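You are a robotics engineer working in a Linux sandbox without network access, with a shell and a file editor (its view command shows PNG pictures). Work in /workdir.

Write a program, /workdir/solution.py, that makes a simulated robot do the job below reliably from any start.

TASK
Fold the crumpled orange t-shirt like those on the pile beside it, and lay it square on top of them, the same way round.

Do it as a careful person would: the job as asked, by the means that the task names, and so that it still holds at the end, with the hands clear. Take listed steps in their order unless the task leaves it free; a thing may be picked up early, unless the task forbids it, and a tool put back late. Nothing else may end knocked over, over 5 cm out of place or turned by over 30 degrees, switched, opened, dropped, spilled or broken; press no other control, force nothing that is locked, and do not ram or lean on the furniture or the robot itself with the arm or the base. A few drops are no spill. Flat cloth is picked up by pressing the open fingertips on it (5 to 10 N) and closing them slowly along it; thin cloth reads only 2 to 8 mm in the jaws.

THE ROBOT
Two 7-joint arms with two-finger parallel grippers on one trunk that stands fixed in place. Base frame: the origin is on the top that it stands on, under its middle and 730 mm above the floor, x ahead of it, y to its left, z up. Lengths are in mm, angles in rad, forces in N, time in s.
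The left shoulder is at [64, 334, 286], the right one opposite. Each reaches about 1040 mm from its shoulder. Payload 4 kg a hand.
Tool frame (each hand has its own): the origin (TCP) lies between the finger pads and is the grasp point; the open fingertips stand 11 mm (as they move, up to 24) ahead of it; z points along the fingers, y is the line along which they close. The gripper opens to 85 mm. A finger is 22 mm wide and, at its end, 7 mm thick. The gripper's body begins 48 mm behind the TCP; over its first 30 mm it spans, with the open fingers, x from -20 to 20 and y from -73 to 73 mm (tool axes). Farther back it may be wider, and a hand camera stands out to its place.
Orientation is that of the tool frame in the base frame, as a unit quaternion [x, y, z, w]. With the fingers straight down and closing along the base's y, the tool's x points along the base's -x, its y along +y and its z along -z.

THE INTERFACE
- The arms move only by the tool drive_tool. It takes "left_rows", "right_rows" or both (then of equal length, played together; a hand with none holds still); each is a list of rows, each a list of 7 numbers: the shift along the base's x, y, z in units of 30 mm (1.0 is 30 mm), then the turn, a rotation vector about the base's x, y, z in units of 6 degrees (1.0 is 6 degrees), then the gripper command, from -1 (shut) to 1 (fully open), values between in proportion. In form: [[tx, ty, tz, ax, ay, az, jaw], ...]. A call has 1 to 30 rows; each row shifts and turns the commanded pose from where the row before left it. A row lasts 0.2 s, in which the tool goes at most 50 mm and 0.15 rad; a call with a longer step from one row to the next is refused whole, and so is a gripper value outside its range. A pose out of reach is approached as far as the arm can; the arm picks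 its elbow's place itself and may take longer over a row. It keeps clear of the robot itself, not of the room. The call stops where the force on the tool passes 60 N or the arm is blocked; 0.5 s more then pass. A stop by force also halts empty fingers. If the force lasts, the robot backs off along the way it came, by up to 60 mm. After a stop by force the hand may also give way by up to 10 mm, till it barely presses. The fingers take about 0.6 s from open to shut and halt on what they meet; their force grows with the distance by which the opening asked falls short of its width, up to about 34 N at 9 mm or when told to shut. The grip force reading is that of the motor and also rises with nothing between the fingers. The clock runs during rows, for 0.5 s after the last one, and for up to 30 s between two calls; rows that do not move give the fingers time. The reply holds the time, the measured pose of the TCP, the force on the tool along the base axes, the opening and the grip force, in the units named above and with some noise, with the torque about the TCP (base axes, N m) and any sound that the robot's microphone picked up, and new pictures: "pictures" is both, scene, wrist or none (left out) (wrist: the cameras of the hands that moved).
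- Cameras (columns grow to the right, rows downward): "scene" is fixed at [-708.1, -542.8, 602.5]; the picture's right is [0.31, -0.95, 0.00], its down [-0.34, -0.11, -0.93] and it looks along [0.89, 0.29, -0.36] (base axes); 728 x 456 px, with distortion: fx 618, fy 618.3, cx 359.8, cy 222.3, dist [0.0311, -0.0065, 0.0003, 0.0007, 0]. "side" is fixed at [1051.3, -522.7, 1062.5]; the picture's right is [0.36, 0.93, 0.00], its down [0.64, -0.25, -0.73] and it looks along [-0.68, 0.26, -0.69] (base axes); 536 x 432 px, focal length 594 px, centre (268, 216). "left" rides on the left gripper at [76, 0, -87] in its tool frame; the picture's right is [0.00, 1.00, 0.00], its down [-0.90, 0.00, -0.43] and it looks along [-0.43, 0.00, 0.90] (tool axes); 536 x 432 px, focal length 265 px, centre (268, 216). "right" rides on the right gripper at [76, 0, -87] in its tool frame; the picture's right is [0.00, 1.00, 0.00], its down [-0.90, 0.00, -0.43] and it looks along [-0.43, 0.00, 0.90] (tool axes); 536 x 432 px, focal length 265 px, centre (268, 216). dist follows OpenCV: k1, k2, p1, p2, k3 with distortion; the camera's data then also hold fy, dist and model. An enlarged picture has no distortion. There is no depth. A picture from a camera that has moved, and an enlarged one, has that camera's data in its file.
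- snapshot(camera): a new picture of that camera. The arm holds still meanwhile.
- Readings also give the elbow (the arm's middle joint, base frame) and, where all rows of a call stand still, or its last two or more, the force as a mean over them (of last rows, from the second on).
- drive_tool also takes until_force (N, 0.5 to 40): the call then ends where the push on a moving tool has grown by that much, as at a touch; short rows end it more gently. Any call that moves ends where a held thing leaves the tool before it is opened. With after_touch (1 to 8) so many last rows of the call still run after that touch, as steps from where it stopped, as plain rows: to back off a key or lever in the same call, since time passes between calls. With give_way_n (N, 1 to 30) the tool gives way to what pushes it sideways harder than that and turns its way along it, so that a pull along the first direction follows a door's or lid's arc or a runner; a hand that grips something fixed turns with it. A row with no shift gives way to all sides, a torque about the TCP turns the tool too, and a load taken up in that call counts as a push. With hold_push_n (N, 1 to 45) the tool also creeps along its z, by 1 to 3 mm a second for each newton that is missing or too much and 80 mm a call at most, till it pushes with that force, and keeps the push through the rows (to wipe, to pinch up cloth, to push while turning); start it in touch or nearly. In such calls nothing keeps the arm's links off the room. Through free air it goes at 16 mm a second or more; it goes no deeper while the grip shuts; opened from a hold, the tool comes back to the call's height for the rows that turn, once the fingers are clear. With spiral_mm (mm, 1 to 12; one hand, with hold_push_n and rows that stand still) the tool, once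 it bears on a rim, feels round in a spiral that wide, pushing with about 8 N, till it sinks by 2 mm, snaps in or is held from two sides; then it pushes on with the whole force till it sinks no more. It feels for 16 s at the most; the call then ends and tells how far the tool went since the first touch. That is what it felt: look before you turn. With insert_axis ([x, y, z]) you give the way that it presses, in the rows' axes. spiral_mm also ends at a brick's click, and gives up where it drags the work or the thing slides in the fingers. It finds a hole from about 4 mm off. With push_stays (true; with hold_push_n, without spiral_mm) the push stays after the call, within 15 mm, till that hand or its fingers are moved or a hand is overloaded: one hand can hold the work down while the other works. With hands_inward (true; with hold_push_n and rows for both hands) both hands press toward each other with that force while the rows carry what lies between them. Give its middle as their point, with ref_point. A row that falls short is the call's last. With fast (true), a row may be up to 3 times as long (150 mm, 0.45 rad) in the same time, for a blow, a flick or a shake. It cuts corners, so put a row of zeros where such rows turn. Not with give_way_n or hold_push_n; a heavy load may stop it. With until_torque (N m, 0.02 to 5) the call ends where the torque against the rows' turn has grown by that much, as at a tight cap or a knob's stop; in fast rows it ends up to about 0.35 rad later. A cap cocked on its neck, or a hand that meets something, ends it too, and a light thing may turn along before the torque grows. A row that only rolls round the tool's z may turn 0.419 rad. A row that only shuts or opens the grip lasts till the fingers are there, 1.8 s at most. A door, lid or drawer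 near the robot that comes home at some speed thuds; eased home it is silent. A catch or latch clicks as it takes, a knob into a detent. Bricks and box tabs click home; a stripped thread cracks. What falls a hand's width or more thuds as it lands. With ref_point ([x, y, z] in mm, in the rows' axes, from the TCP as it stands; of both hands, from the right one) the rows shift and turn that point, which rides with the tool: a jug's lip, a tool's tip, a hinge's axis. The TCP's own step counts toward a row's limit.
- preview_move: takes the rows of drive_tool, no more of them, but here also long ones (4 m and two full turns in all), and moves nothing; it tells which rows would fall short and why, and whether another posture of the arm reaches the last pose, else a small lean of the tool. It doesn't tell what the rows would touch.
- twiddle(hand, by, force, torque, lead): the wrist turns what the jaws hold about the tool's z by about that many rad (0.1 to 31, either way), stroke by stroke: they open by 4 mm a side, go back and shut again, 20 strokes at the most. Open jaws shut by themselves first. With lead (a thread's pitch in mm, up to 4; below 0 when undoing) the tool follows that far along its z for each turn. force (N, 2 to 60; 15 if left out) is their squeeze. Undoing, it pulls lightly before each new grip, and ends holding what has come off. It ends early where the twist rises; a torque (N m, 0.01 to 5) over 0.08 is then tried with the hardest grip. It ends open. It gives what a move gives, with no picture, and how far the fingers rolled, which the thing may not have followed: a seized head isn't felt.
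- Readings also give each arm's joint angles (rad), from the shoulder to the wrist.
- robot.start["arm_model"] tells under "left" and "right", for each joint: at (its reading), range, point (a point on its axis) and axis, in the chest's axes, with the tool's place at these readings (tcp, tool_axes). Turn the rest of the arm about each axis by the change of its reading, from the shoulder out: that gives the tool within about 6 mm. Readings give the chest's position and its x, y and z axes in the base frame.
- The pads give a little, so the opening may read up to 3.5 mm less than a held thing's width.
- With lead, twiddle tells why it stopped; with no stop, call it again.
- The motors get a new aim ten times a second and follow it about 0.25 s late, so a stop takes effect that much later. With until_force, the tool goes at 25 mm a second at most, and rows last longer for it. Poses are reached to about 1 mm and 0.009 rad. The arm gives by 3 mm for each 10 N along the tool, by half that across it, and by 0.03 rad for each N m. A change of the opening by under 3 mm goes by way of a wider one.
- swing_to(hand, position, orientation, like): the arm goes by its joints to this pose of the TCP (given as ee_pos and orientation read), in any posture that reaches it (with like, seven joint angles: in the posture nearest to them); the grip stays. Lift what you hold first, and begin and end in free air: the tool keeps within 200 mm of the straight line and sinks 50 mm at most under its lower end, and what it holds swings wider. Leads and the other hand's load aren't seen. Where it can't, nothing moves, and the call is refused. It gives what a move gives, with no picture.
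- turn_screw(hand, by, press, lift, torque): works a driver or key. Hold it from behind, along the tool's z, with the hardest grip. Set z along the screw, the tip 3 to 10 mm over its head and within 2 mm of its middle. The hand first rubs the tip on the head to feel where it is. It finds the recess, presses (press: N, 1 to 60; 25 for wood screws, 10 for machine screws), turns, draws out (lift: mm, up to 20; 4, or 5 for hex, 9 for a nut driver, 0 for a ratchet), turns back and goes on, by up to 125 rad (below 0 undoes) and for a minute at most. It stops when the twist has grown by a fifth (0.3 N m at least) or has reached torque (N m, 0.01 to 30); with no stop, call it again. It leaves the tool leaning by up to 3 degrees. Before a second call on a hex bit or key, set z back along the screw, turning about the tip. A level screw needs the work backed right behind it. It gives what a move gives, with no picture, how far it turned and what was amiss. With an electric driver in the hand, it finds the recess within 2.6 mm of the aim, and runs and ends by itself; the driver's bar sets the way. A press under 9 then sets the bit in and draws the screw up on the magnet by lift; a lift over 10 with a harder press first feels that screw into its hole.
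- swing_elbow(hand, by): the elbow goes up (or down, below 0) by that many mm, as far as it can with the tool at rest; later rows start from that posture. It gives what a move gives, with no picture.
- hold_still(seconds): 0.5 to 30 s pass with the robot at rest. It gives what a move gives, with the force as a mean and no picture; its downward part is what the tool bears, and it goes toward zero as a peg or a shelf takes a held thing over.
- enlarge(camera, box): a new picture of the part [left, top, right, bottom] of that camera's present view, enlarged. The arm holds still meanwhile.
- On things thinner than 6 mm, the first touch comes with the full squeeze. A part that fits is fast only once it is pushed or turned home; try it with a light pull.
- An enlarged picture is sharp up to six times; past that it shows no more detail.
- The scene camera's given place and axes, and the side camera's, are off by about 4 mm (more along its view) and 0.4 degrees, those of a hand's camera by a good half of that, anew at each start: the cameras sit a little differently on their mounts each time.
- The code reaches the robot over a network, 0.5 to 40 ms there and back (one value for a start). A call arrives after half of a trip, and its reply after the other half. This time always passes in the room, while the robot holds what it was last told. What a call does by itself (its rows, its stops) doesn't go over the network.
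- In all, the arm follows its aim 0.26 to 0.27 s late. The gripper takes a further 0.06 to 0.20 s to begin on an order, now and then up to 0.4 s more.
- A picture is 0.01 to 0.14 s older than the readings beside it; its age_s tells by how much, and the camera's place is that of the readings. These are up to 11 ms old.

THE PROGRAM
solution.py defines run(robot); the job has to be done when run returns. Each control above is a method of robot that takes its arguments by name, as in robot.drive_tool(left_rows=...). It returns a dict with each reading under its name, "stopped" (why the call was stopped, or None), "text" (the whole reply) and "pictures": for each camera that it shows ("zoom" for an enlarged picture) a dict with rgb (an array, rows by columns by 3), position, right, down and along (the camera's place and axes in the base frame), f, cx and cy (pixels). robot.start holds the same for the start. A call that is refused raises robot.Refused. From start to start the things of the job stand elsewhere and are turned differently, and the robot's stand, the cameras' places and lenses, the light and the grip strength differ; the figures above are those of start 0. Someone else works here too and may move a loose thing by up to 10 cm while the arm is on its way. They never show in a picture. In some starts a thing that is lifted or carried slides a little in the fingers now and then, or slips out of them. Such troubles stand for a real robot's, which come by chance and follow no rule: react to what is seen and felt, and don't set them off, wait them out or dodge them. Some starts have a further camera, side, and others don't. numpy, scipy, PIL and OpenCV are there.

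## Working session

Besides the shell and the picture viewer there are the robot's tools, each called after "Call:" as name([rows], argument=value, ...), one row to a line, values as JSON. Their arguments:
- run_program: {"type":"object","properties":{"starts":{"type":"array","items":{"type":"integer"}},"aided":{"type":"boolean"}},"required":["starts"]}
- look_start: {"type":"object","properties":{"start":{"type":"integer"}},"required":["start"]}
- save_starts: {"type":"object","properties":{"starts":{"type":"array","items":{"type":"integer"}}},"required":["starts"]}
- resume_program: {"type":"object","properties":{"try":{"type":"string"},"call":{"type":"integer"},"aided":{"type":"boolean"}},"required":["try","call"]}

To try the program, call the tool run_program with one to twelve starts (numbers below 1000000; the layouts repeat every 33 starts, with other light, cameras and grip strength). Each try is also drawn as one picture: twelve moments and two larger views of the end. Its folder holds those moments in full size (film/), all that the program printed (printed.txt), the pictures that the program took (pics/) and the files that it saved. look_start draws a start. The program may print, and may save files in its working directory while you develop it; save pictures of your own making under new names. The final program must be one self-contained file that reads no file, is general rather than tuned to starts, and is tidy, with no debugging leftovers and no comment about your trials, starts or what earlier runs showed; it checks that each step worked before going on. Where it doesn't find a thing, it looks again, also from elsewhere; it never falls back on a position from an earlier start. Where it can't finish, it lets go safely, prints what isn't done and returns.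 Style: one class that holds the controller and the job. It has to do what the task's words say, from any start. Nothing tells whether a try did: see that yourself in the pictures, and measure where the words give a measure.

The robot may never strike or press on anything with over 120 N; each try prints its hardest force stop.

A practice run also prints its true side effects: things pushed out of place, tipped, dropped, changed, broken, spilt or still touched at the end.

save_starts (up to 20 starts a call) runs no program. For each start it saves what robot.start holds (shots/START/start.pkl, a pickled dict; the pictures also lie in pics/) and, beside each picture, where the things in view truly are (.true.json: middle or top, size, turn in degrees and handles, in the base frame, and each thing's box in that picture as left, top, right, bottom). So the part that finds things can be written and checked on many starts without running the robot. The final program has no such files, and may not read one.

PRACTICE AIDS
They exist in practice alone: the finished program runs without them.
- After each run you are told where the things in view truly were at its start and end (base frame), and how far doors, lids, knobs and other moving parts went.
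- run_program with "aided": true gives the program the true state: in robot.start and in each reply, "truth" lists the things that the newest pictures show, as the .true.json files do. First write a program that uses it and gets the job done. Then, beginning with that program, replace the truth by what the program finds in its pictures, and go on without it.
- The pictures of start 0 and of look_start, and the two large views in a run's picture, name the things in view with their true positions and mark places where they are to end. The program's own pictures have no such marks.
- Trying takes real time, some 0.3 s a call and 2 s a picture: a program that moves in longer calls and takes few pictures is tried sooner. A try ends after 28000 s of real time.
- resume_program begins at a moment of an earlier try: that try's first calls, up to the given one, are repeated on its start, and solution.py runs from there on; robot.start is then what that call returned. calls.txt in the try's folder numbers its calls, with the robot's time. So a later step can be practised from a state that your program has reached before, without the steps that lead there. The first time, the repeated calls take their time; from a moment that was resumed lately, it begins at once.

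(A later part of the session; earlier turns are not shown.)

View /workdir/dev/o.png

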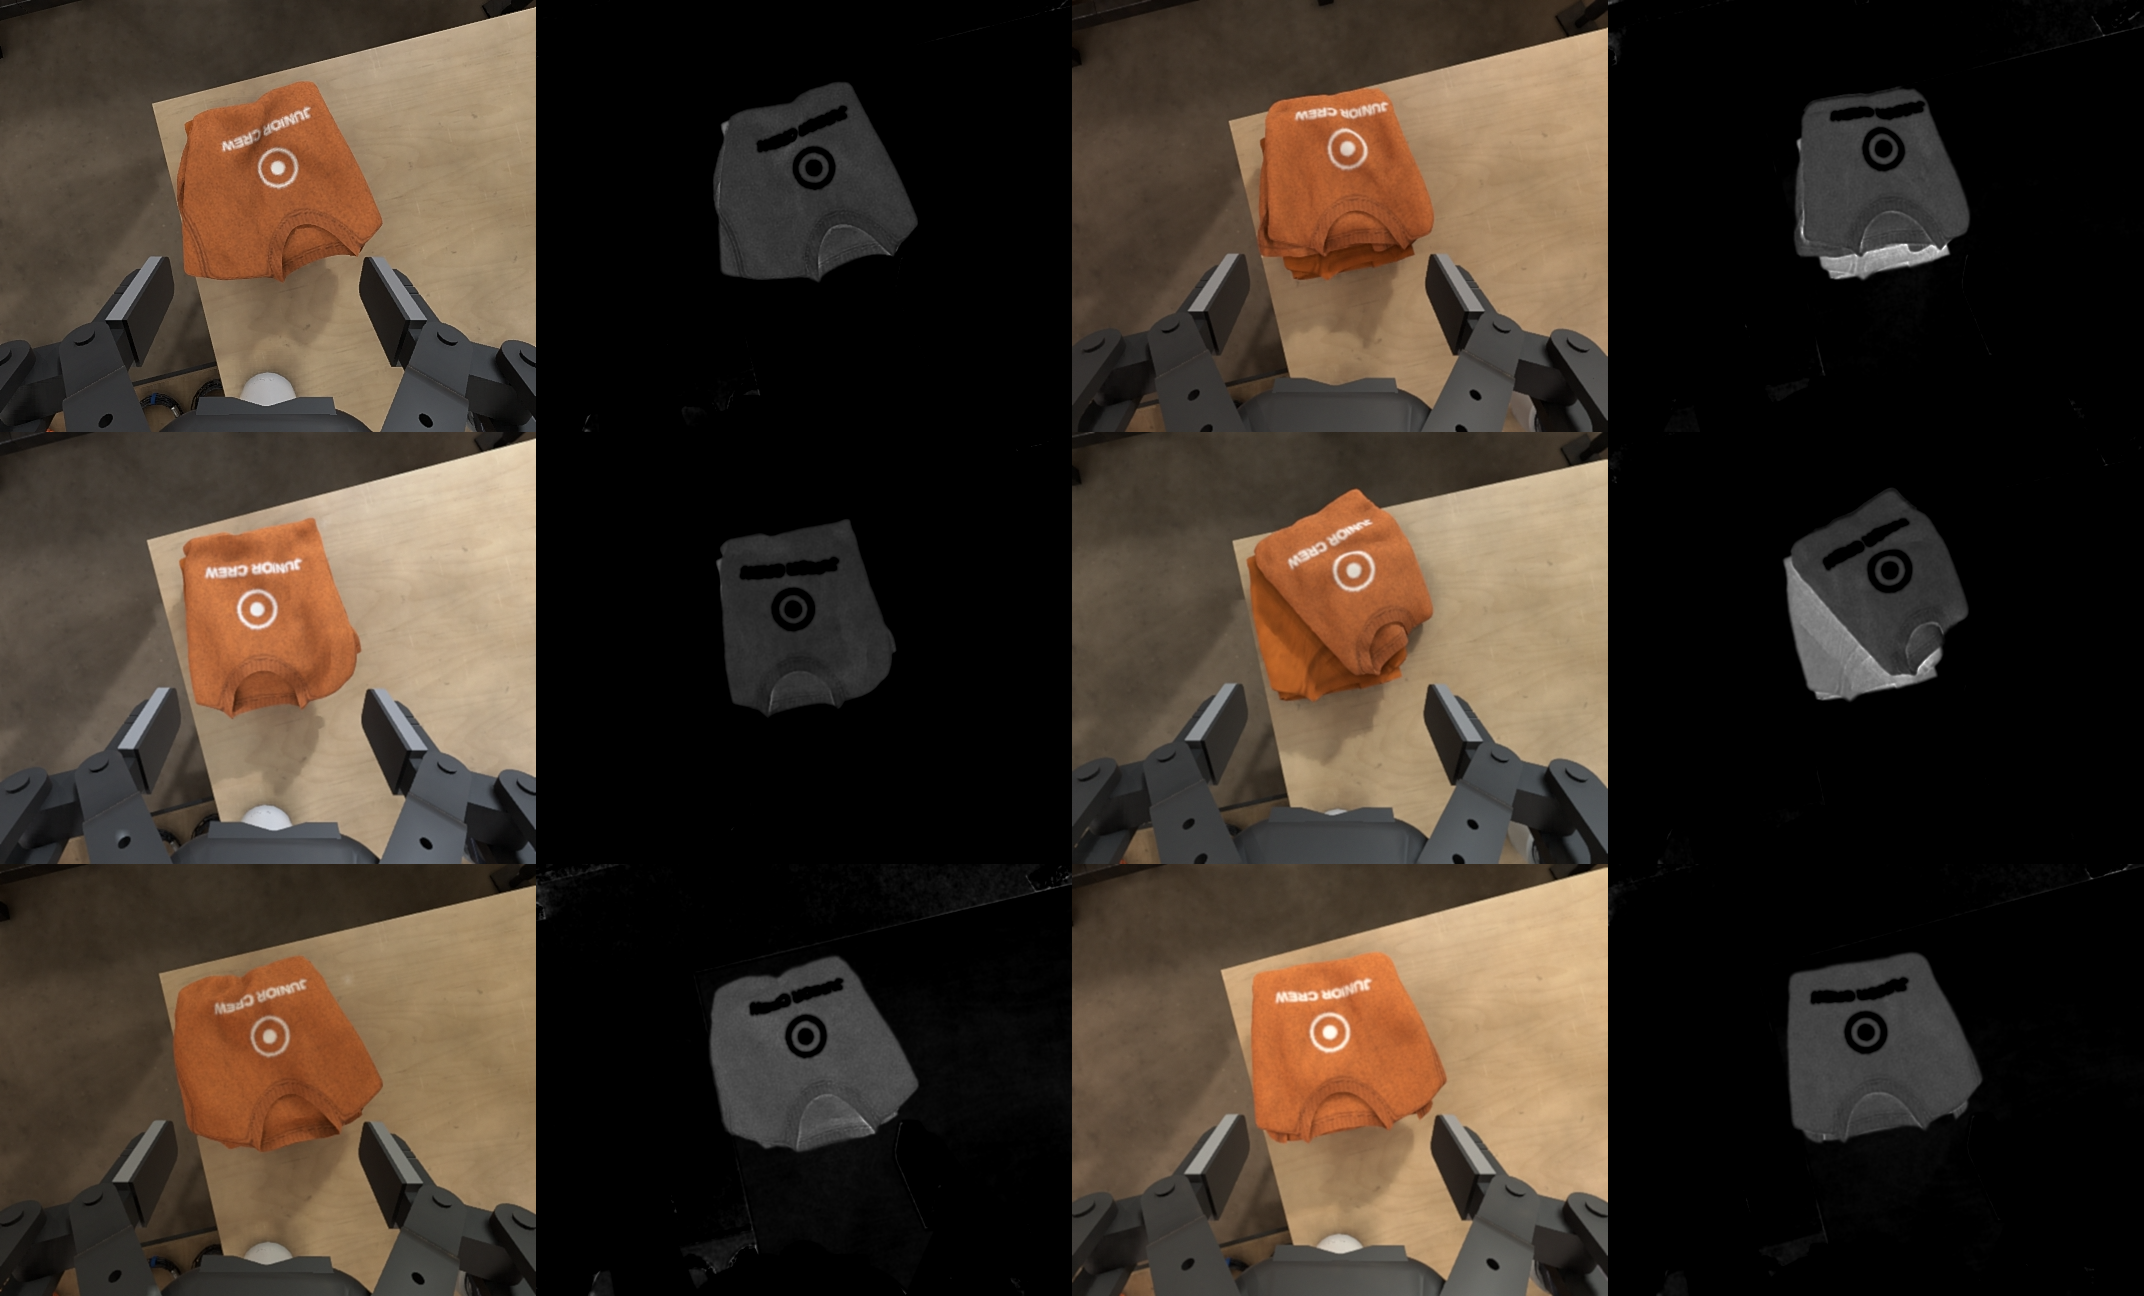

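```bash
cd /workdir && cat mk.sh && wc -l src/*.py dev/*.py && cat src/a_geom.py
```

```text
#!/bin/sh
cd /workdir && cat src/a_geom.py src/b_sight.py src/c_motion.py src/d_job.py src/dev_log.py dev/$1.py > solution.py
   257 src/a_geom.py
   161 src/b_sight.py
   120 src/c_motion.py
   340 src/d_job.py
    32 src/dev_log.py
    13 dev/e1.py
    26 dev/e2.py
    32 dev/e3.py
    78 dev/e4.py
   217 dev/e5.py
   231 dev/e6.py
    68 dev/e7.py
    12 dev/geo.py
    19 dev/lay.py
    20 dev/lg.py
    55 dev/lib0.py
    10 dev/m.py
   218 dev/mock.py
    17 dev/mont.py
    22 dev/mos.py
    11 dev/pin.py
    14 dev/pole.py
    36 dev/render.py
    15 dev/rm.py
    43 dev/sh.py
   576 dev/sol007.py
   704 dev/sol010.py
    34 dev/st.py
    10 dev/t1.py
    25 dev/t2.py
    11 dev/t3.py
    19 dev/t4.py
    33 dev/t5.py
    64 dev/t6.py
    26 dev/t7.py
    17 dev/t8.py
    31 dev/t9.py
    12 dev/tr.py
    11 dev/v1.py
  3640 total
"""Spread a crumpled t-shirt, fold it like those on the pile and lay it on top of them."""
import itertools

import cv2
import numpy as np
from scipy import ndimage, optimize
from scipy.spatial import cKDTree
from scipy.spatial.transform import Rotation

# A hand's pose is [x, y, z, yaw, lean x, lean y]: with no lean the fingers point down, the tool's x
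# (the camera's side) points along yaw, and the lean tips the fingers that many rad toward x and y.
HANDS = ("left", "right")
OTHER = {"left": "right", "right": "left"}
SHOULDER = {"left": np.array([60.0, 330.0, 286.0]), "right": np.array([60.0, -330.0, 286.0])}
UPPER_ARM, FOREARM, HAND_LENGTH = 421.0, 314.0, 310.0
PINCH_HEIGHT, RELEASE_HEIGHT, CAMERA_PITCH = 21.0, 33.0, 0.445
# The fixed parts of the robot as capsules (end, end, radius): mast, head, mast plate, arm columns.
TRUNK = [((0, 0, 90), (-160, 0, 800), 24), ((-120, -70, 850), (-120, 70, 850), 75), ((-80, 0, 60), (50, 0, 60), 50),
         ((60, 330, 0), (60, 330, 290), 50), ((60, -330, 0), (60, -330, 290), 50)]
ARM_RADII = np.array([50, 55, 45, 45, 50, 48, 48, 45, 36, 36, 28, 22], float)


def wrap(angle):
    return (angle + np.pi) % (2 * np.pi) - np.pi


def heading(angle):
    return np.stack([np.cos(angle), np.sin(angle)], -1)


def bearing(vector):
    return np.arctan2(vector[..., 1], vector[..., 0])


def length(vector):
    return np.sqrt((vector * vector).sum(-1))


def blend(a, b, share):
    """Points between a and b, one row for each share."""
    return np.asarray(a, float) + np.multiply.outer(share, np.asarray(b, float) - a)


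def placed(points, origin, angle):
    """Points (across, along) of a frame at origin whose 'along' points toward angle."""
    points, along = np.asarray(points, float), heading(np.asarray(angle, float))[..., None, :]
    across = np.stack([along[..., 1], -along[..., 0]], -1)
    return np.asarray(origin, float)[..., None, :] + points[..., :1] * across + points[..., 1:] * along


def local(points, origin, angle):
    """The inverse of placed, for one frame."""
    return (np.asarray(points, float) - origin) @ np.array([heading(angle - np.pi / 2), heading(angle)]).T


def tool_axes(pose):
    yaw, lx, ly = pose[..., 3], pose[..., 4], pose[..., 5]
    lean = np.hypot(lx, ly)
    sine, versine = np.sinc(lean / np.pi), -0.5 * np.sinc(lean / (2 * np.pi)) ** 2
    share = np.cos(yaw) * lx + np.sin(yaw) * ly
    x = np.stack([np.cos(yaw) + share * versine * lx, np.sin(yaw) + share * versine * ly, share * sine], -1)
    z = np.stack([lx * sine, ly * sine, -np.cos(lean)], -1)
    return x, np.cross(z, x), z


def rotation(pose):
    return Rotation.from_matrix(np.stack(tool_axes(pose), -1))


def azimuth(hand, point):
    """The direction of a point from the arm's column; the cut lies on the arm's outer rear side."""
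    side = np.sign(SHOULDER[hand][1])
    return wrap(bearing(point[..., :2] - SHOULDER[hand][:2]) + 0.6 * side) - 0.6 * side


def elbow_angles(out, up):
    """For a wrist so far out and up from the shoulder: its distance and the two links' elevations."""
    span = np.hypot(out, up)
    d = np.clip(span, 120.0, UPPER_ARM + FOREARM - 0.1)
    rise = np.arctan2(up, out)
    upper = rise + np.arccos((UPPER_ARM ** 2 + d * d - FOREARM ** 2) / (2 * UPPER_ARM * d))
    fore = rise - np.arccos((FOREARM ** 2 + d * d - UPPER_ARM ** 2) / (2 * FOREARM * d))
    return span, upper, fore


def lean_table():
    """The least outward lean with which the hand reaches each (radius, height), on a 20 mm grid."""
    radius, height, lean = np.meshgrid(np.arange(0, 1100, 20.0), np.arange(0, 1000, 20.0),
                                       np.linspace(-0.7, 1.7, 97), indexing="ij")
    out = radius - HAND_LENGTH * np.sin(lean)
    span, _, fore = elbow_angles(out, height + HAND_LENGTH * np.cos(lean) - SHOULDER["left"][2])
    slack = np.minimum.reduce([690 - span, span - 280, 300 * (1.86 - np.abs(fore + np.pi / 2 - lean)), out - 90])
    best = np.argmax(np.minimum(slack, 0) - np.abs(lean), -1)
    return ndimage.gaussian_filter(lean[0, 0][best], 0.8, mode="nearest")


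LEAN_TABLE = lean_table()


def reach_lean(hand, point):
    radius = length(point[..., :2] - SHOULDER[hand][:2])
    lean = ndimage.map_coordinates(LEAN_TABLE, [radius.ravel() / 20, point[..., 2].ravel() / 20], order=1, mode="nearest")
    return lean.reshape(radius.shape)[..., None] * heading(azimuth(hand, point))


def posed(hand, xy, z, yaw=None):
    """The pose at a place that leans no more than it has to; without a yaw the camera faces outward."""
    xy = np.asarray(xy, float)
    point = np.concatenate([xy, np.broadcast_to(z, xy.shape[:-1])[..., None]], -1)
    yaw = azimuth(hand, point) if yaw is None else np.broadcast_to(yaw, xy.shape[:-1])
    return np.concatenate([point, np.asarray(yaw)[..., None], reach_lean(hand, point)], -1)


def facing(hand, xy, yaw):
    """A yaw, or its opposite where that twists the wrist less."""
    outward = azimuth(hand, np.asarray(xy, float))
    return outward + wrap(2 * (yaw - outward)) / 2


def grip_yaw(hand, xy, yaw, later, turn):
    """A yaw or its opposite, whichever suits the wrist both here and, after a turn, at a later place."""
    middle = (azimuth(hand, xy) + azimuth(hand, later) - turn) / 2
    return middle + wrap(2 * (yaw - middle)) / 2


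def pinch_pose(hand, xy, yaw, top=0.0):
    """The pose with both fingertips pressed on a level surface, so the hand may lean only along its yaw."""
    pose = posed(hand, xy, top + PINCH_HEIGHT, yaw)
    ahead = heading(pose[..., 3])
    share = (pose[..., 4:] * ahead).sum(-1)
    lean = np.clip(length(pose[..., 4:]) ** 2 * share / (share ** 2 + 1e-3), -0.5, 0.5)[..., None]
    rise = PINCH_HEIGHT * (np.cos(lean) - 1) + 9 * np.abs(np.sin(lean))
    return np.concatenate([pose[..., :2] - 10 * lean * ahead, pose[..., 2:3] + rise, pose[..., 3:4], lean * ahead], -1)


def arm_shape(hand, pose):
    """The centres of the spheres that cover the arm, elbow up, and the slack in its joints (about mm)."""
    x, y, z = tool_axes(pose)
    tcp, shoulder = pose[..., :3], SHOULDER[hand]
    wrist = tcp - HAND_LENGTH * z
    out, turn = length(wrist[..., :2] - shoulder[:2]), azimuth(hand, wrist)
    span, upper, _ = elbow_angles(out, wrist[..., 2] - shoulder[2])
    elbow = shoulder + UPPER_ARM * np.concatenate([np.cos(upper)[..., None] * heading(turn), np.sin(upper)[..., None]], -1)
    fore = wrist - elbow
    bend = np.arccos(np.clip((fore * z).sum(-1) / length(fore), -1, 1))
    slack = [728 - span, 1.5 * (span - 248), 300 * (2.02 - bend), out - 45,
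             300 * (3.15 - np.abs(turn)), 150 * (2.95 - np.abs(pose[..., 3] - turn))]
    centres = [(shoulder + 2 * elbow) / 3, elbow, elbow + fore / 3, wrist - fore / 3, wrist, tcp - 225 * z, tcp - 145 * z,
               tcp - 160 * z + 55 * x, tcp - 75 * z + 30 * y, tcp - 75 * z - 30 * y, tcp - 87 * z + 76 * x, tcp - 10 * z]
    return np.stack(centres, -2), np.stack(slack, -1)


def trunk_distance(points):
    nearest = np.inf
    for a, b, radius in TRUNK:
        offset, axis = points - a, np.subtract(b, a, dtype=float)
        along = np.clip(offset @ axis / (axis @ axis), 0, 1)
        nearest = np.minimum(nearest, length(offset - along[..., None] * axis) - radius)
    return nearest


def margins(poses):
    """How far (mm) one arm or both are from each joint limit, from the trunk and from each other."""
    found, spheres = [], []
    for hand, pose in poses.items():
        centres, slack = arm_shape(hand, pose)
        found += [slack, trunk_distance(centres) - ARM_RADII]
        spheres.append(centres)
    if len(spheres) == 2:
        found.append((length(spheres[0][..., None, :] - spheres[1][..., None, :, :]) - ARM_RADII).min(-1) - ARM_RADII)
    shape = found[-1].shape[:-1]
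    return np.concatenate([np.broadcast_to(part, shape + part.shape[-1:]) for part in found], -1)


def clearance(poses):
    return margins(poses).min(-1)


def led(hand, points, start, end, share):
    """A path through the points whose yaw and lean pass from those of start to those of end."""
    lean = reach_lean(hand, points)
    lean += blend(start[4:] - reach_lean(hand, start[:3]), end[4:] - reach_lean(hand, end[:3]), share)
    return np.column_stack([points, blend(start[3], end[3], share), lean])


def swung(hand, start, end, share):
    """A first guess at a way: round the arm's column, and drawn in where it has to pass the mast."""
    base, ends = SHOULDER[hand][:2], np.array([start, end])
    first, last = azimuth(hand, ends)
    turn, radius, z = blend(first, last, share), blend(*length(ends[:, :2] - base), share), blend(start[2], end[2], share)
    mast = -2.0 * np.sign(base[1])
    if (first - mast) * (last - mast) < 0:
        middle = np.clip((mast - first) / (last - first), 0.35, 0.65)
        turn = np.interp(share, [0, middle, 1], [first, mast, last])
        pull = np.interp(share, [0, middle - 0.12, middle + 0.12, 1], [0, 1, 1, 0])
        radius += pull * (185 - radius)
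        z += pull * (np.clip(z, 330, 590) - z)
    way = led(hand, np.column_stack([base + radius[:, None] * heading(turn), z]), start, end, share)
    way[:, 3] = turn + blend(start[3] - first, end[3] - last, share)
    return way


def route(starts, ends, floor):
    """Smooth ways for the hands in ends that keep clear of the robot and, between their ends, above floor."""
    share, order = np.linspace(0, 1, 31), np.arange(1, 8)
    waves, scale = np.sin(np.pi * np.outer(share, order)) / order, np.array([1, 1, 1, 1 / 150, 1 / 250, 1 / 250])
    moving, stiffness = list(ends), (1 + 0.1 * order ** 2)[:, None]
    lines = np.array([blend(starts[hand], ends[hand], share) for hand in moving])
    guess = np.array([swung(hand, starts[hand], ends[hand], share) for hand in moving])
    lowest = np.array([np.minimum.reduce([np.full_like(share, floor), line[0, 2] + 2500 * share, line[-1, 2] + 2500 * (1 - share)])
                       for line in lines])
    nudges = np.vstack([np.zeros(6 * len(moving)), np.eye(6 * len(moving))]).reshape(-1, len(moving), 1, 6) * scale

    def ways(bends):
        return lines + waves @ bends.reshape(len(moving), -1, 6) * scale

    def cost(bends):
        tried = ways(bends) + nudges
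        poses = {**starts, **{hand: tried[:, i] for i, hand in enumerate(moving)}}
        harm = (np.maximum(30 - margins(poses), 0) ** 2).sum(-1) + (np.maximum(lowest - tried[..., 2], 0) ** 2).sum(1)
        slope = (harm[1:] - harm[0]).reshape(len(moving), 6, -1).transpose(0, 2, 1)
        bends = bends.reshape(len(moving), -1, 6)
        return 20 * harm[0].sum() + (stiffness * bends ** 2).sum(), (20 * waves.T @ slope + 2 * stiffness * bends).ravel()

    first = (np.linalg.pinv(waves) @ ((guess - lines) / scale)).ravel()
    best = optimize.minimize(cost, first, jac=True, method="L-BFGS-B", options={"maxfun": 45, "ftol": 2e-3}).x
    found = dict(zip(moving, ways(best)))
    return found, clearance({**starts, **found}).min()


def vantage(hand, target, z=380.0, ahead=130.0):
    """A pose from which the hand's camera looks down on a place, so far ahead of the picture's middle."""
    turn, far, height = azimuth(hand, target), length(target - SHOULDER[hand][:2]), z + 110
    radius = np.clip(far - ahead - 30, 170, 680)
    lean = min(CAMERA_PITCH + np.arctan2(far - radius - 30, height) - np.arctan2(ahead, height), np.arcsin(min(1, (radius - 90) / 310)))
    return outlook(hand, turn, radius, lean, z)


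def outlook(hand, turn, radius, lean, z):
    """A pose so far from the arm's column, from which its camera looks out along turn."""
    return np.array([*SHOULDER[hand][:2] + radius * heading(turn), z, turn, *lean * heading(turn)])


def bar_ways(starts, keys, turns):
    """The ways of two hands that carry a bar through keys [x, y, z, angle, span], each at its turn to the bar."""
    first, second = starts.values()
    keys = np.array(keys, float)
    angle = keys[0, 3] + wrap(bearing(second - first) - keys[0, 3])
    keys = np.vstack([[*(first + second)[:3] / 2, angle, length((second - first)[:2])], keys])
    marks = np.linspace(0, len(keys) - 1, 12 * len(keys) - 11)
    bar = np.column_stack([np.interp(marks, np.arange(len(keys)), part) for part in keys.T])
    share, ways = np.minimum(marks, 1), {}
    for (hand, start), side in zip(starts.items(), (-0.5, 0.5)):
        points = bar[:, :3] + side * np.column_stack([bar[:, 4:] * heading(bar[:, 3]), (1 - share) * (second - first)[2]])
        ways[hand] = led(hand, points, start, posed(hand, points[-1, :2], points[-1, 2]), share)
        ways[hand][:, 3] = bar[:, 3] + blend(start[3] - angle, turns.get(hand, start[3] - angle), share)
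    return ways
```

```bash
cd /workdir && cat src/b_sight.py src/c_motion.py
```

```text
# Half the flat shirt's outline (across, along) from the hem's middle: hem, side, sleeve, shoulder, collar.
OUTLINE = np.array([(0, 0), (167, 0), (172, 275), (216, 264), (270, 358), (150, 436), (56, 481), (28, 469), (0, 465)], float)
EMBLEM = np.array([0.0, 342.0])
MIRROR = np.array([-1.0, 1.0])
CELL = 2.5
# The shirt is folded at so much to either side of its middle, then across at so much from its hem.
SIDE_FOLD, HALF_FOLD = 107.0, 237.0
PACKET = np.array([SIDE_FOLD, 122.0])
TIP_HOLD, HEM_HOLD, SHOULDER_HOLD = np.array([-256.0, 351.0]), np.array([122.0, 18.0]), np.array([104.0, 438.0])
# What shows of the shirt once it is laid down from a sleeve's tip and the opposite corner of the hem.
CHEST = np.vstack([[(171, 230)], OUTLINE[2:], OUTLINE[-2:5:-1] * MIRROR, [(-110, 455)]])


def grid(centre, reach, cell=CELL):
    steps = np.arange(-reach, reach + cell / 2, cell)
    return np.stack(np.meshgrid(centre[0] + steps, centre[1] + steps, indexing="ij"), -1)


def sample(field, cells, points):
    """The values of a field over a grid at any points; zero outside the grid."""
    index = (points - cells[0, 0]) / (cells[1, 0, 0] - cells[0, 0, 0])
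    return ndimage.map_coordinates(np.asarray(field, np.float32), np.moveaxis(index, -1, 0), order=1)


def project(picture, points):
    """The pixels at which a picture shows these points; far off for points behind the camera."""
    seen = (points - np.asarray(picture["position"])) @ np.array([picture["right"], picture["down"], picture["along"]]).T
    pixels = seen[..., :2] / np.maximum(seen[..., 2:], 1e-3) * picture["f"] + [picture["cx"], picture["cy"]]
    return np.clip(pixels, -1e4, 1e4).astype(np.float32)


def overhead(picture, image, cells, z):
    """An image of a picture's size, drawn on a level grid at height z."""
    return cv2.remap(image, project(picture, np.dstack([cells, np.full(cells.shape[:2], z)])), None, cv2.INTER_LINEAR)


def tints(picture):
    """For each pixel: log red over green, log green over blue, and log green."""
    logs = np.log(cv2.GaussianBlur(np.asarray(picture["rgb"], np.float32), (0, 0), 0.7) + 2)
    return np.dstack([logs[..., 0] - logs[..., 1], logs[..., 1] - logs[..., 2], logs[..., 1]])


def materials(picture):
    """For each pixel, whether it shows orange cloth, bare wood, or something pale like the print."""
    red, yellow, light = np.moveaxis(tints(picture), -1, 0)
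    orange = (red > 0.42) & (yellow > 0.3) & (light > 3.0)
    wood = (red <= 0.42) & (red + yellow > 0.26) & (light > 3.9)
    return np.dstack([orange, wood, (red < 0.36) & (light > 4.5)]).astype(np.float32)


def hidden(picture, centres, radii):
    """The pixels that these spheres cover."""
    mask = np.zeros(picture["rgb"].shape[:2], np.uint8)
    for centre, radius in zip(centres, radii):
        sight = centre - picture["position"]
        if sight @ picture["along"] > radius:
            rim = np.linalg.svd(sight[None])[2][1:]
            ring = centre + radius * heading(np.linspace(0, 2 * np.pi, 14)) @ rim
            cv2.fillConvexPoly(mask, project(picture, ring).astype(np.int32), 1)
    return mask > 0


def biggest(mask):
    labels, count = ndimage.label(mask)
    return labels == 1 + np.argmax(np.bincount(labels.ravel(), minlength=2)[1:]) if count else mask


def rim_points(line, spacing=8.0):
    """Points along a line that runs anticlockwise round a shape, and the outward normal at each."""
    points, normals = [], []
    for a, b in zip(line, line[1:]):
        count = max(1, round(length(b - a) / spacing))
        points.append(blend(a, b, (np.arange(count) + 0.5) / count))
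        normals.append(np.tile(heading(bearing(b - a) - np.pi / 2), (count, 1)))
    return np.vstack(points), np.vstack(normals)


def fit_outline(cells, field, line, angles):
    """The origin and angle at which a line best follows the rim of a field (1 in, -1 out), and how well."""
    points, normals = rim_points(line)
    middle, cell = points.mean(0), cells[1, 0, 0] - cells[0, 0, 0]
    field = np.asarray(field, np.float32)

    def probes(gap):
        return np.vstack([points - gap * normals, points + gap * normals]) - middle

    signs = np.repeat([0.5, -0.5], len(points)) / len(points)
    rough = cv2.GaussianBlur(field, (0, 0), 7 / cell)[::2, ::2]
    half, tries = int(length(probes(11)).max() / cell / 2) + 2, []
    padded = np.pad(rough, half)
    for angle in angles:
        stamp = np.zeros((2 * half + 1, 2 * half + 1), np.float32)
        np.add.at(stamp, tuple(np.round(placed(probes(11), (0, 0), angle) / cell / 2 + half).astype(int).T), signs)
        _, score, _, (column, row) = cv2.minMaxLoc(cv2.matchTemplate(padded, stamp, cv2.TM_CCORR))
        tries.append((score, *cells[2 * row, 2 * column], angle))
    fine, pairs = cv2.GaussianBlur(field, (0, 0), 3.5 / cell), probes(7)
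    first = np.array(max(tries)[1:])
    best = optimize.minimize(lambda guess: -signs @ sample(fine, cells, placed(pairs, guess[:2], guess[2])), first,
                             method="Nelder-Mead", options={"initial_simplex": first + np.eye(4, 3) * [5, 5, 0.04], "xatol": 0.01})
    return placed([-middle], best.x[:2], best.x[2])[0], wrap(best.x[2]), -best.fun


def own_fingers(picture):
    """The pixels in which a hand's camera may show that hand."""
    rows, columns = np.indices(picture["rgb"].shape[:2])
    aside, low = np.abs(columns - picture["cx"]) / picture["f"], (rows - picture["cy"]) / picture["f"]
    return (low > 0.58) | ((low > 0.12) & (aside > 0.33))


def layers(picture, cells, z):
    """Which cells of a level grid at height z show cloth, wood and something pale."""
    return np.moveaxis(overhead(picture, picture["materials"], cells, z) > 0.5, -1, 0)


def cloth_map(pictures, cells, z):
    """The cells with cloth on them, those that are bare, and those with print."""
    orange, wood, pale = np.stack([layers(picture, cells, z) for picture in pictures], 1)
    cloth = ndimage.binary_opening(orange.any(0) & ~wood.any(0))
    holes = ndimage.binary_fill_holes(ndimage.binary_closing(cloth, iterations=2))
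    printed = ndimage.binary_erosion(holes, iterations=3) & (pale & ~orange).any(0)
    return holes, wood.any(0) & ~holes, printed


def table_map(pictures, cells):
    """The table: the hull of the even, bright wood that reaches out from under the robot."""
    under = (np.abs(cells[..., 0] - 70) < 80) & (np.abs(cells[..., 1]) < 280)
    votes = np.zeros(under.shape)
    for picture in pictures:
        wood, light = layers(picture, cells, 0)[1], overhead(picture, picture["light"], cells, 0)
        sure = wood & (under | ndimage.binary_erosion(votes > 0, iterations=8))
        if sure.sum() > 150:
            bright = light > np.median(light[sure]) - 0.45
            even = ndimage.morphological_gradient(light, 3) < 0.13
            labels = ndimage.label(ndimage.binary_opening(wood & even & bright, iterations=2))[0]
            top = labels == 1 + np.argmax(np.bincount(labels[sure], minlength=2)[1:])
            votes += ndimage.binary_dilation(top, iterations=2) - 1.5 * (wood & ~bright)
    seen = np.argwhere(biggest(ndimage.binary_opening(votes > 0, iterations=2) | under))
    return cv2.fillConvexPoly(np.zeros(under.shape, np.uint8), cv2.convexHull(seen[:, ::-1].astype(np.int32)), 1) > 0


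def depth_inside(mask, cell):
    return cell * (ndimage.distance_transform_edt(mask) - ndimage.distance_transform_edt(~mask))


def covering(polygon, spacing=45.0):
    """Points round a polygon and all over it."""
    inner = grid(polygon.mean(0), 400, spacing).reshape(-1, 2)
    within = [cv2.pointPolygonTest(polygon.astype(np.float32), tuple(point), True) > spacing / 2 for point in inner]
    return np.vstack([polygon, rim_points(np.vstack([polygon, polygon[:1]]), 1.5 * spacing)[0], inner[within]])


def box(half):
    return half * np.array([(1, -1), (1, 1), (-1, 1), (-1, -1), (1, -1)])


def beyond(points, centre, angle, half):
    """How far points lie outside a rectangle."""
    excess = np.abs(local(points, centre, angle)) - half
    return length(np.maximum(excess, 0)) + np.minimum(excess.max(-1), 0)


class Mishap(Exception):
    """A step did not go as planned; the job goes on from a new look."""


class ShirtFolder:
    def __init__(self, robot):
        self.robot, self.reply = robot, dict(robot.start)
        self.pose = {hand: self.measured(hand) for hand in HANDS}
        self.jaw = {hand: float(np.clip(self.reply[hand + "_width"], 0, 85)) for hand in HANDS}
        self.rows = {hand: [] for hand in HANDS}
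        self.area, self.table = grid((300, 0), 900, 5.0), None
        self.pile, self.pile_angle, self.pile_top = None, 0.0, 60.0
        self.pictures = []

    # ---- moving ----

    def call(self, name, **arguments):
        reply = getattr(self.robot, name)(**arguments)
        self.reply.update(reply)
        return reply

    def measured(self, hand):
        point = np.array(self.reply[hand + "_ee_pos"], float)
        turn = Rotation.from_quat(self.reply[hand + "_orientation"])
        z = turn.apply([0, 0, 1])
        lean = np.arccos(np.clip(-z[2], -1, 1)) * heading(bearing(z))
        x = (Rotation.from_rotvec([-lean[1], lean[0], 0]) * turn).apply([1, 0, 0])
        outward = azimuth(hand, point)
        return np.array([*point, outward + wrap(bearing(x) - outward), *lean])

    def queue(self, ways, pace=48.0, ramp=1):
        """Add rows that follow the ways at up to pace mm a row, easing in and out over ramp rows."""
        turn = 0.14 if pace < 50 else 0.25
        effort = 1e-6
        for hand, way in ways.items():
            outward = azimuth(hand, way[:, :3] - HAND_LENGTH * tool_axes(way)[2])
            way[1:, 3] = np.clip(way[:, 3], outward - 2.9, outward + 2.9)[1:]
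            turns = rotation(way)
            effort = np.maximum.reduce([effort + np.zeros(len(way) - 1), length(np.diff(way[:, :3], axis=0)) / pace,
                                        (turns[1:] * turns[:-1].inv()).magnitude() / turn, np.abs(np.diff(outward)) / 0.25])
        spent = np.concatenate([[0], np.cumsum(effort)])
        for count in itertools.count(1):
            rank = np.arange(1, count + 1)
            speeds = np.minimum(1, np.minimum(rank, rank[::-1]) / (ramp + 1))
            if speeds.sum() >= spent[-1]:
                break
        for mark in np.cumsum(speeds) * spent[-1] / speeds.sum():
            self.step({hand: np.array([np.interp(mark, spent, part) for part in way.T]) for hand, way in ways.items()})

    def step(self, poses=None):
        """Add one row that ends at these poses; the other hands stand still."""
        for hand in HANDS:
            before, after = self.pose[hand], (poses or {}).get(hand, self.pose[hand])
            turn = (rotation(after) * rotation(before).inv()).as_rotvec(degrees=True)
            self.rows[hand].append([*map(float, (after - before)[:3] / 30), *map(float, turn / 6), self.jaw[hand] / 42.5 - 1])
            self.pose[hand] = after

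    def send(self, hands=HANDS, **options):
        """Play the queued rows, and make sure that the hands got there."""
        rows, self.rows = self.rows, {hand: [] for hand in HANDS}
        for first in range(0, len(rows["left"]), 30):
            batch = {hand + "_rows": rows[hand][first:first + 30] for hand in hands}
            steps = np.concatenate(list(batch.values()))
            fast = length(steps[:, :3]).max() > 1.65 or length(steps[:, 3:6]).max() > 1.42
            last = first + 30 >= len(rows["left"])
            reply = self.call("drive_tool", **batch, **(options if last else {}), **({"fast": True} if fast else {}))
            if reply["stopped"]:
                self.pose = {hand: self.measured(hand) for hand in HANDS}
                raise Mishap(reply["stopped"])
        off = {hand: self.measured(hand) for hand in HANDS}
        if "hold_push_n" in options:
            for hand in hands:
                self.pose[hand] = np.concatenate([off[hand][:3], self.pose[hand][3:]])
        elif max(length(off[hand][:3] - self.pose[hand][:3]) for hand in HANDS) > 25:
            self.pose = off
            raise Mishap("an arm fell short of its aim")

    def travel(self, goals, floor=130.0, pace=90.0, ramp=1):
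        """Queue a way round the robot's own parts; where both hands cannot go at once, they take turns."""
        ways, spare = route(self.pose, goals, floor)
        plans = [(spare, [ways])]
        if spare < 0 and len(goals) == 2:
            for first, second in itertools.permutations(goals):
                one, spare_one = route(self.pose, {first: goals[first]}, floor)
                two, spare_two = route({**self.pose, first: goals[first]}, {second: goals[second]}, floor)
                plans.append((min(spare_one, spare_two), [one, two]))
        spare, legs = max(plans, key=lambda plan: plan[0])
        if spare < min(-20, clearance(self.pose) - 10):
            raise Mishap("no free way for the arms")
        for ways in legs:
            self.queue(ways, pace, ramp)

    def shift(self, hands, offset, pace=48.0, ramp=0):
        self.queue({hand: np.array([self.pose[hand], self.pose[hand] + [*offset, 0, 0, 0]]) for hand in hands}, pace, ramp)

    def swing(self, hand, pose):
        """Go by the joints to a pose, and arrive with the elbow up."""
        wrist, side = pose[:3] - HAND_LENGTH * tool_axes(pose)[2], -np.sign(SHOULDER[hand][1])
        _, upper, fore = elbow_angles(length(wrist[:2] - SHOULDER[hand][:2]), wrist[2] - SHOULDER[hand][2])
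        turn = azimuth(hand, wrist)
        like = [side * turn, np.pi / 2 - upper, 0, upper - fore, 0, fore + np.pi / 2 - length(pose[4:]), side * (pose[3] - turn)]
        reply = self.call("swing_to", hand=hand, position=pose[:3].tolist(), orientation=rotation(pose).as_quat().tolist(),
                          like=[float(angle) for angle in like])
        self.pose[hand] = self.measured(hand)
        if reply["stopped"]:
            raise Mishap(reply["stopped"])

    def follow(self, paths, pace=48.0, ramp=1, yaws=None):
        """Queue a way along points for each hand; they keep their yaw unless given another."""
        ways = {}
        for hand, points in paths.items():
            start = self.pose[hand]
            points = np.vstack([start[:3], points])
            points = ndimage.zoom(points, (max(1, 24 / len(points)), 1), order=1)
            end = posed(hand, points[-1, :2], points[-1, 2], (yaws or {}).get(hand, start[3]))
            ways[hand] = led(hand, points, start, end, np.linspace(0, 1, len(points)))
        self.queue(ways, pace, ramp)
```

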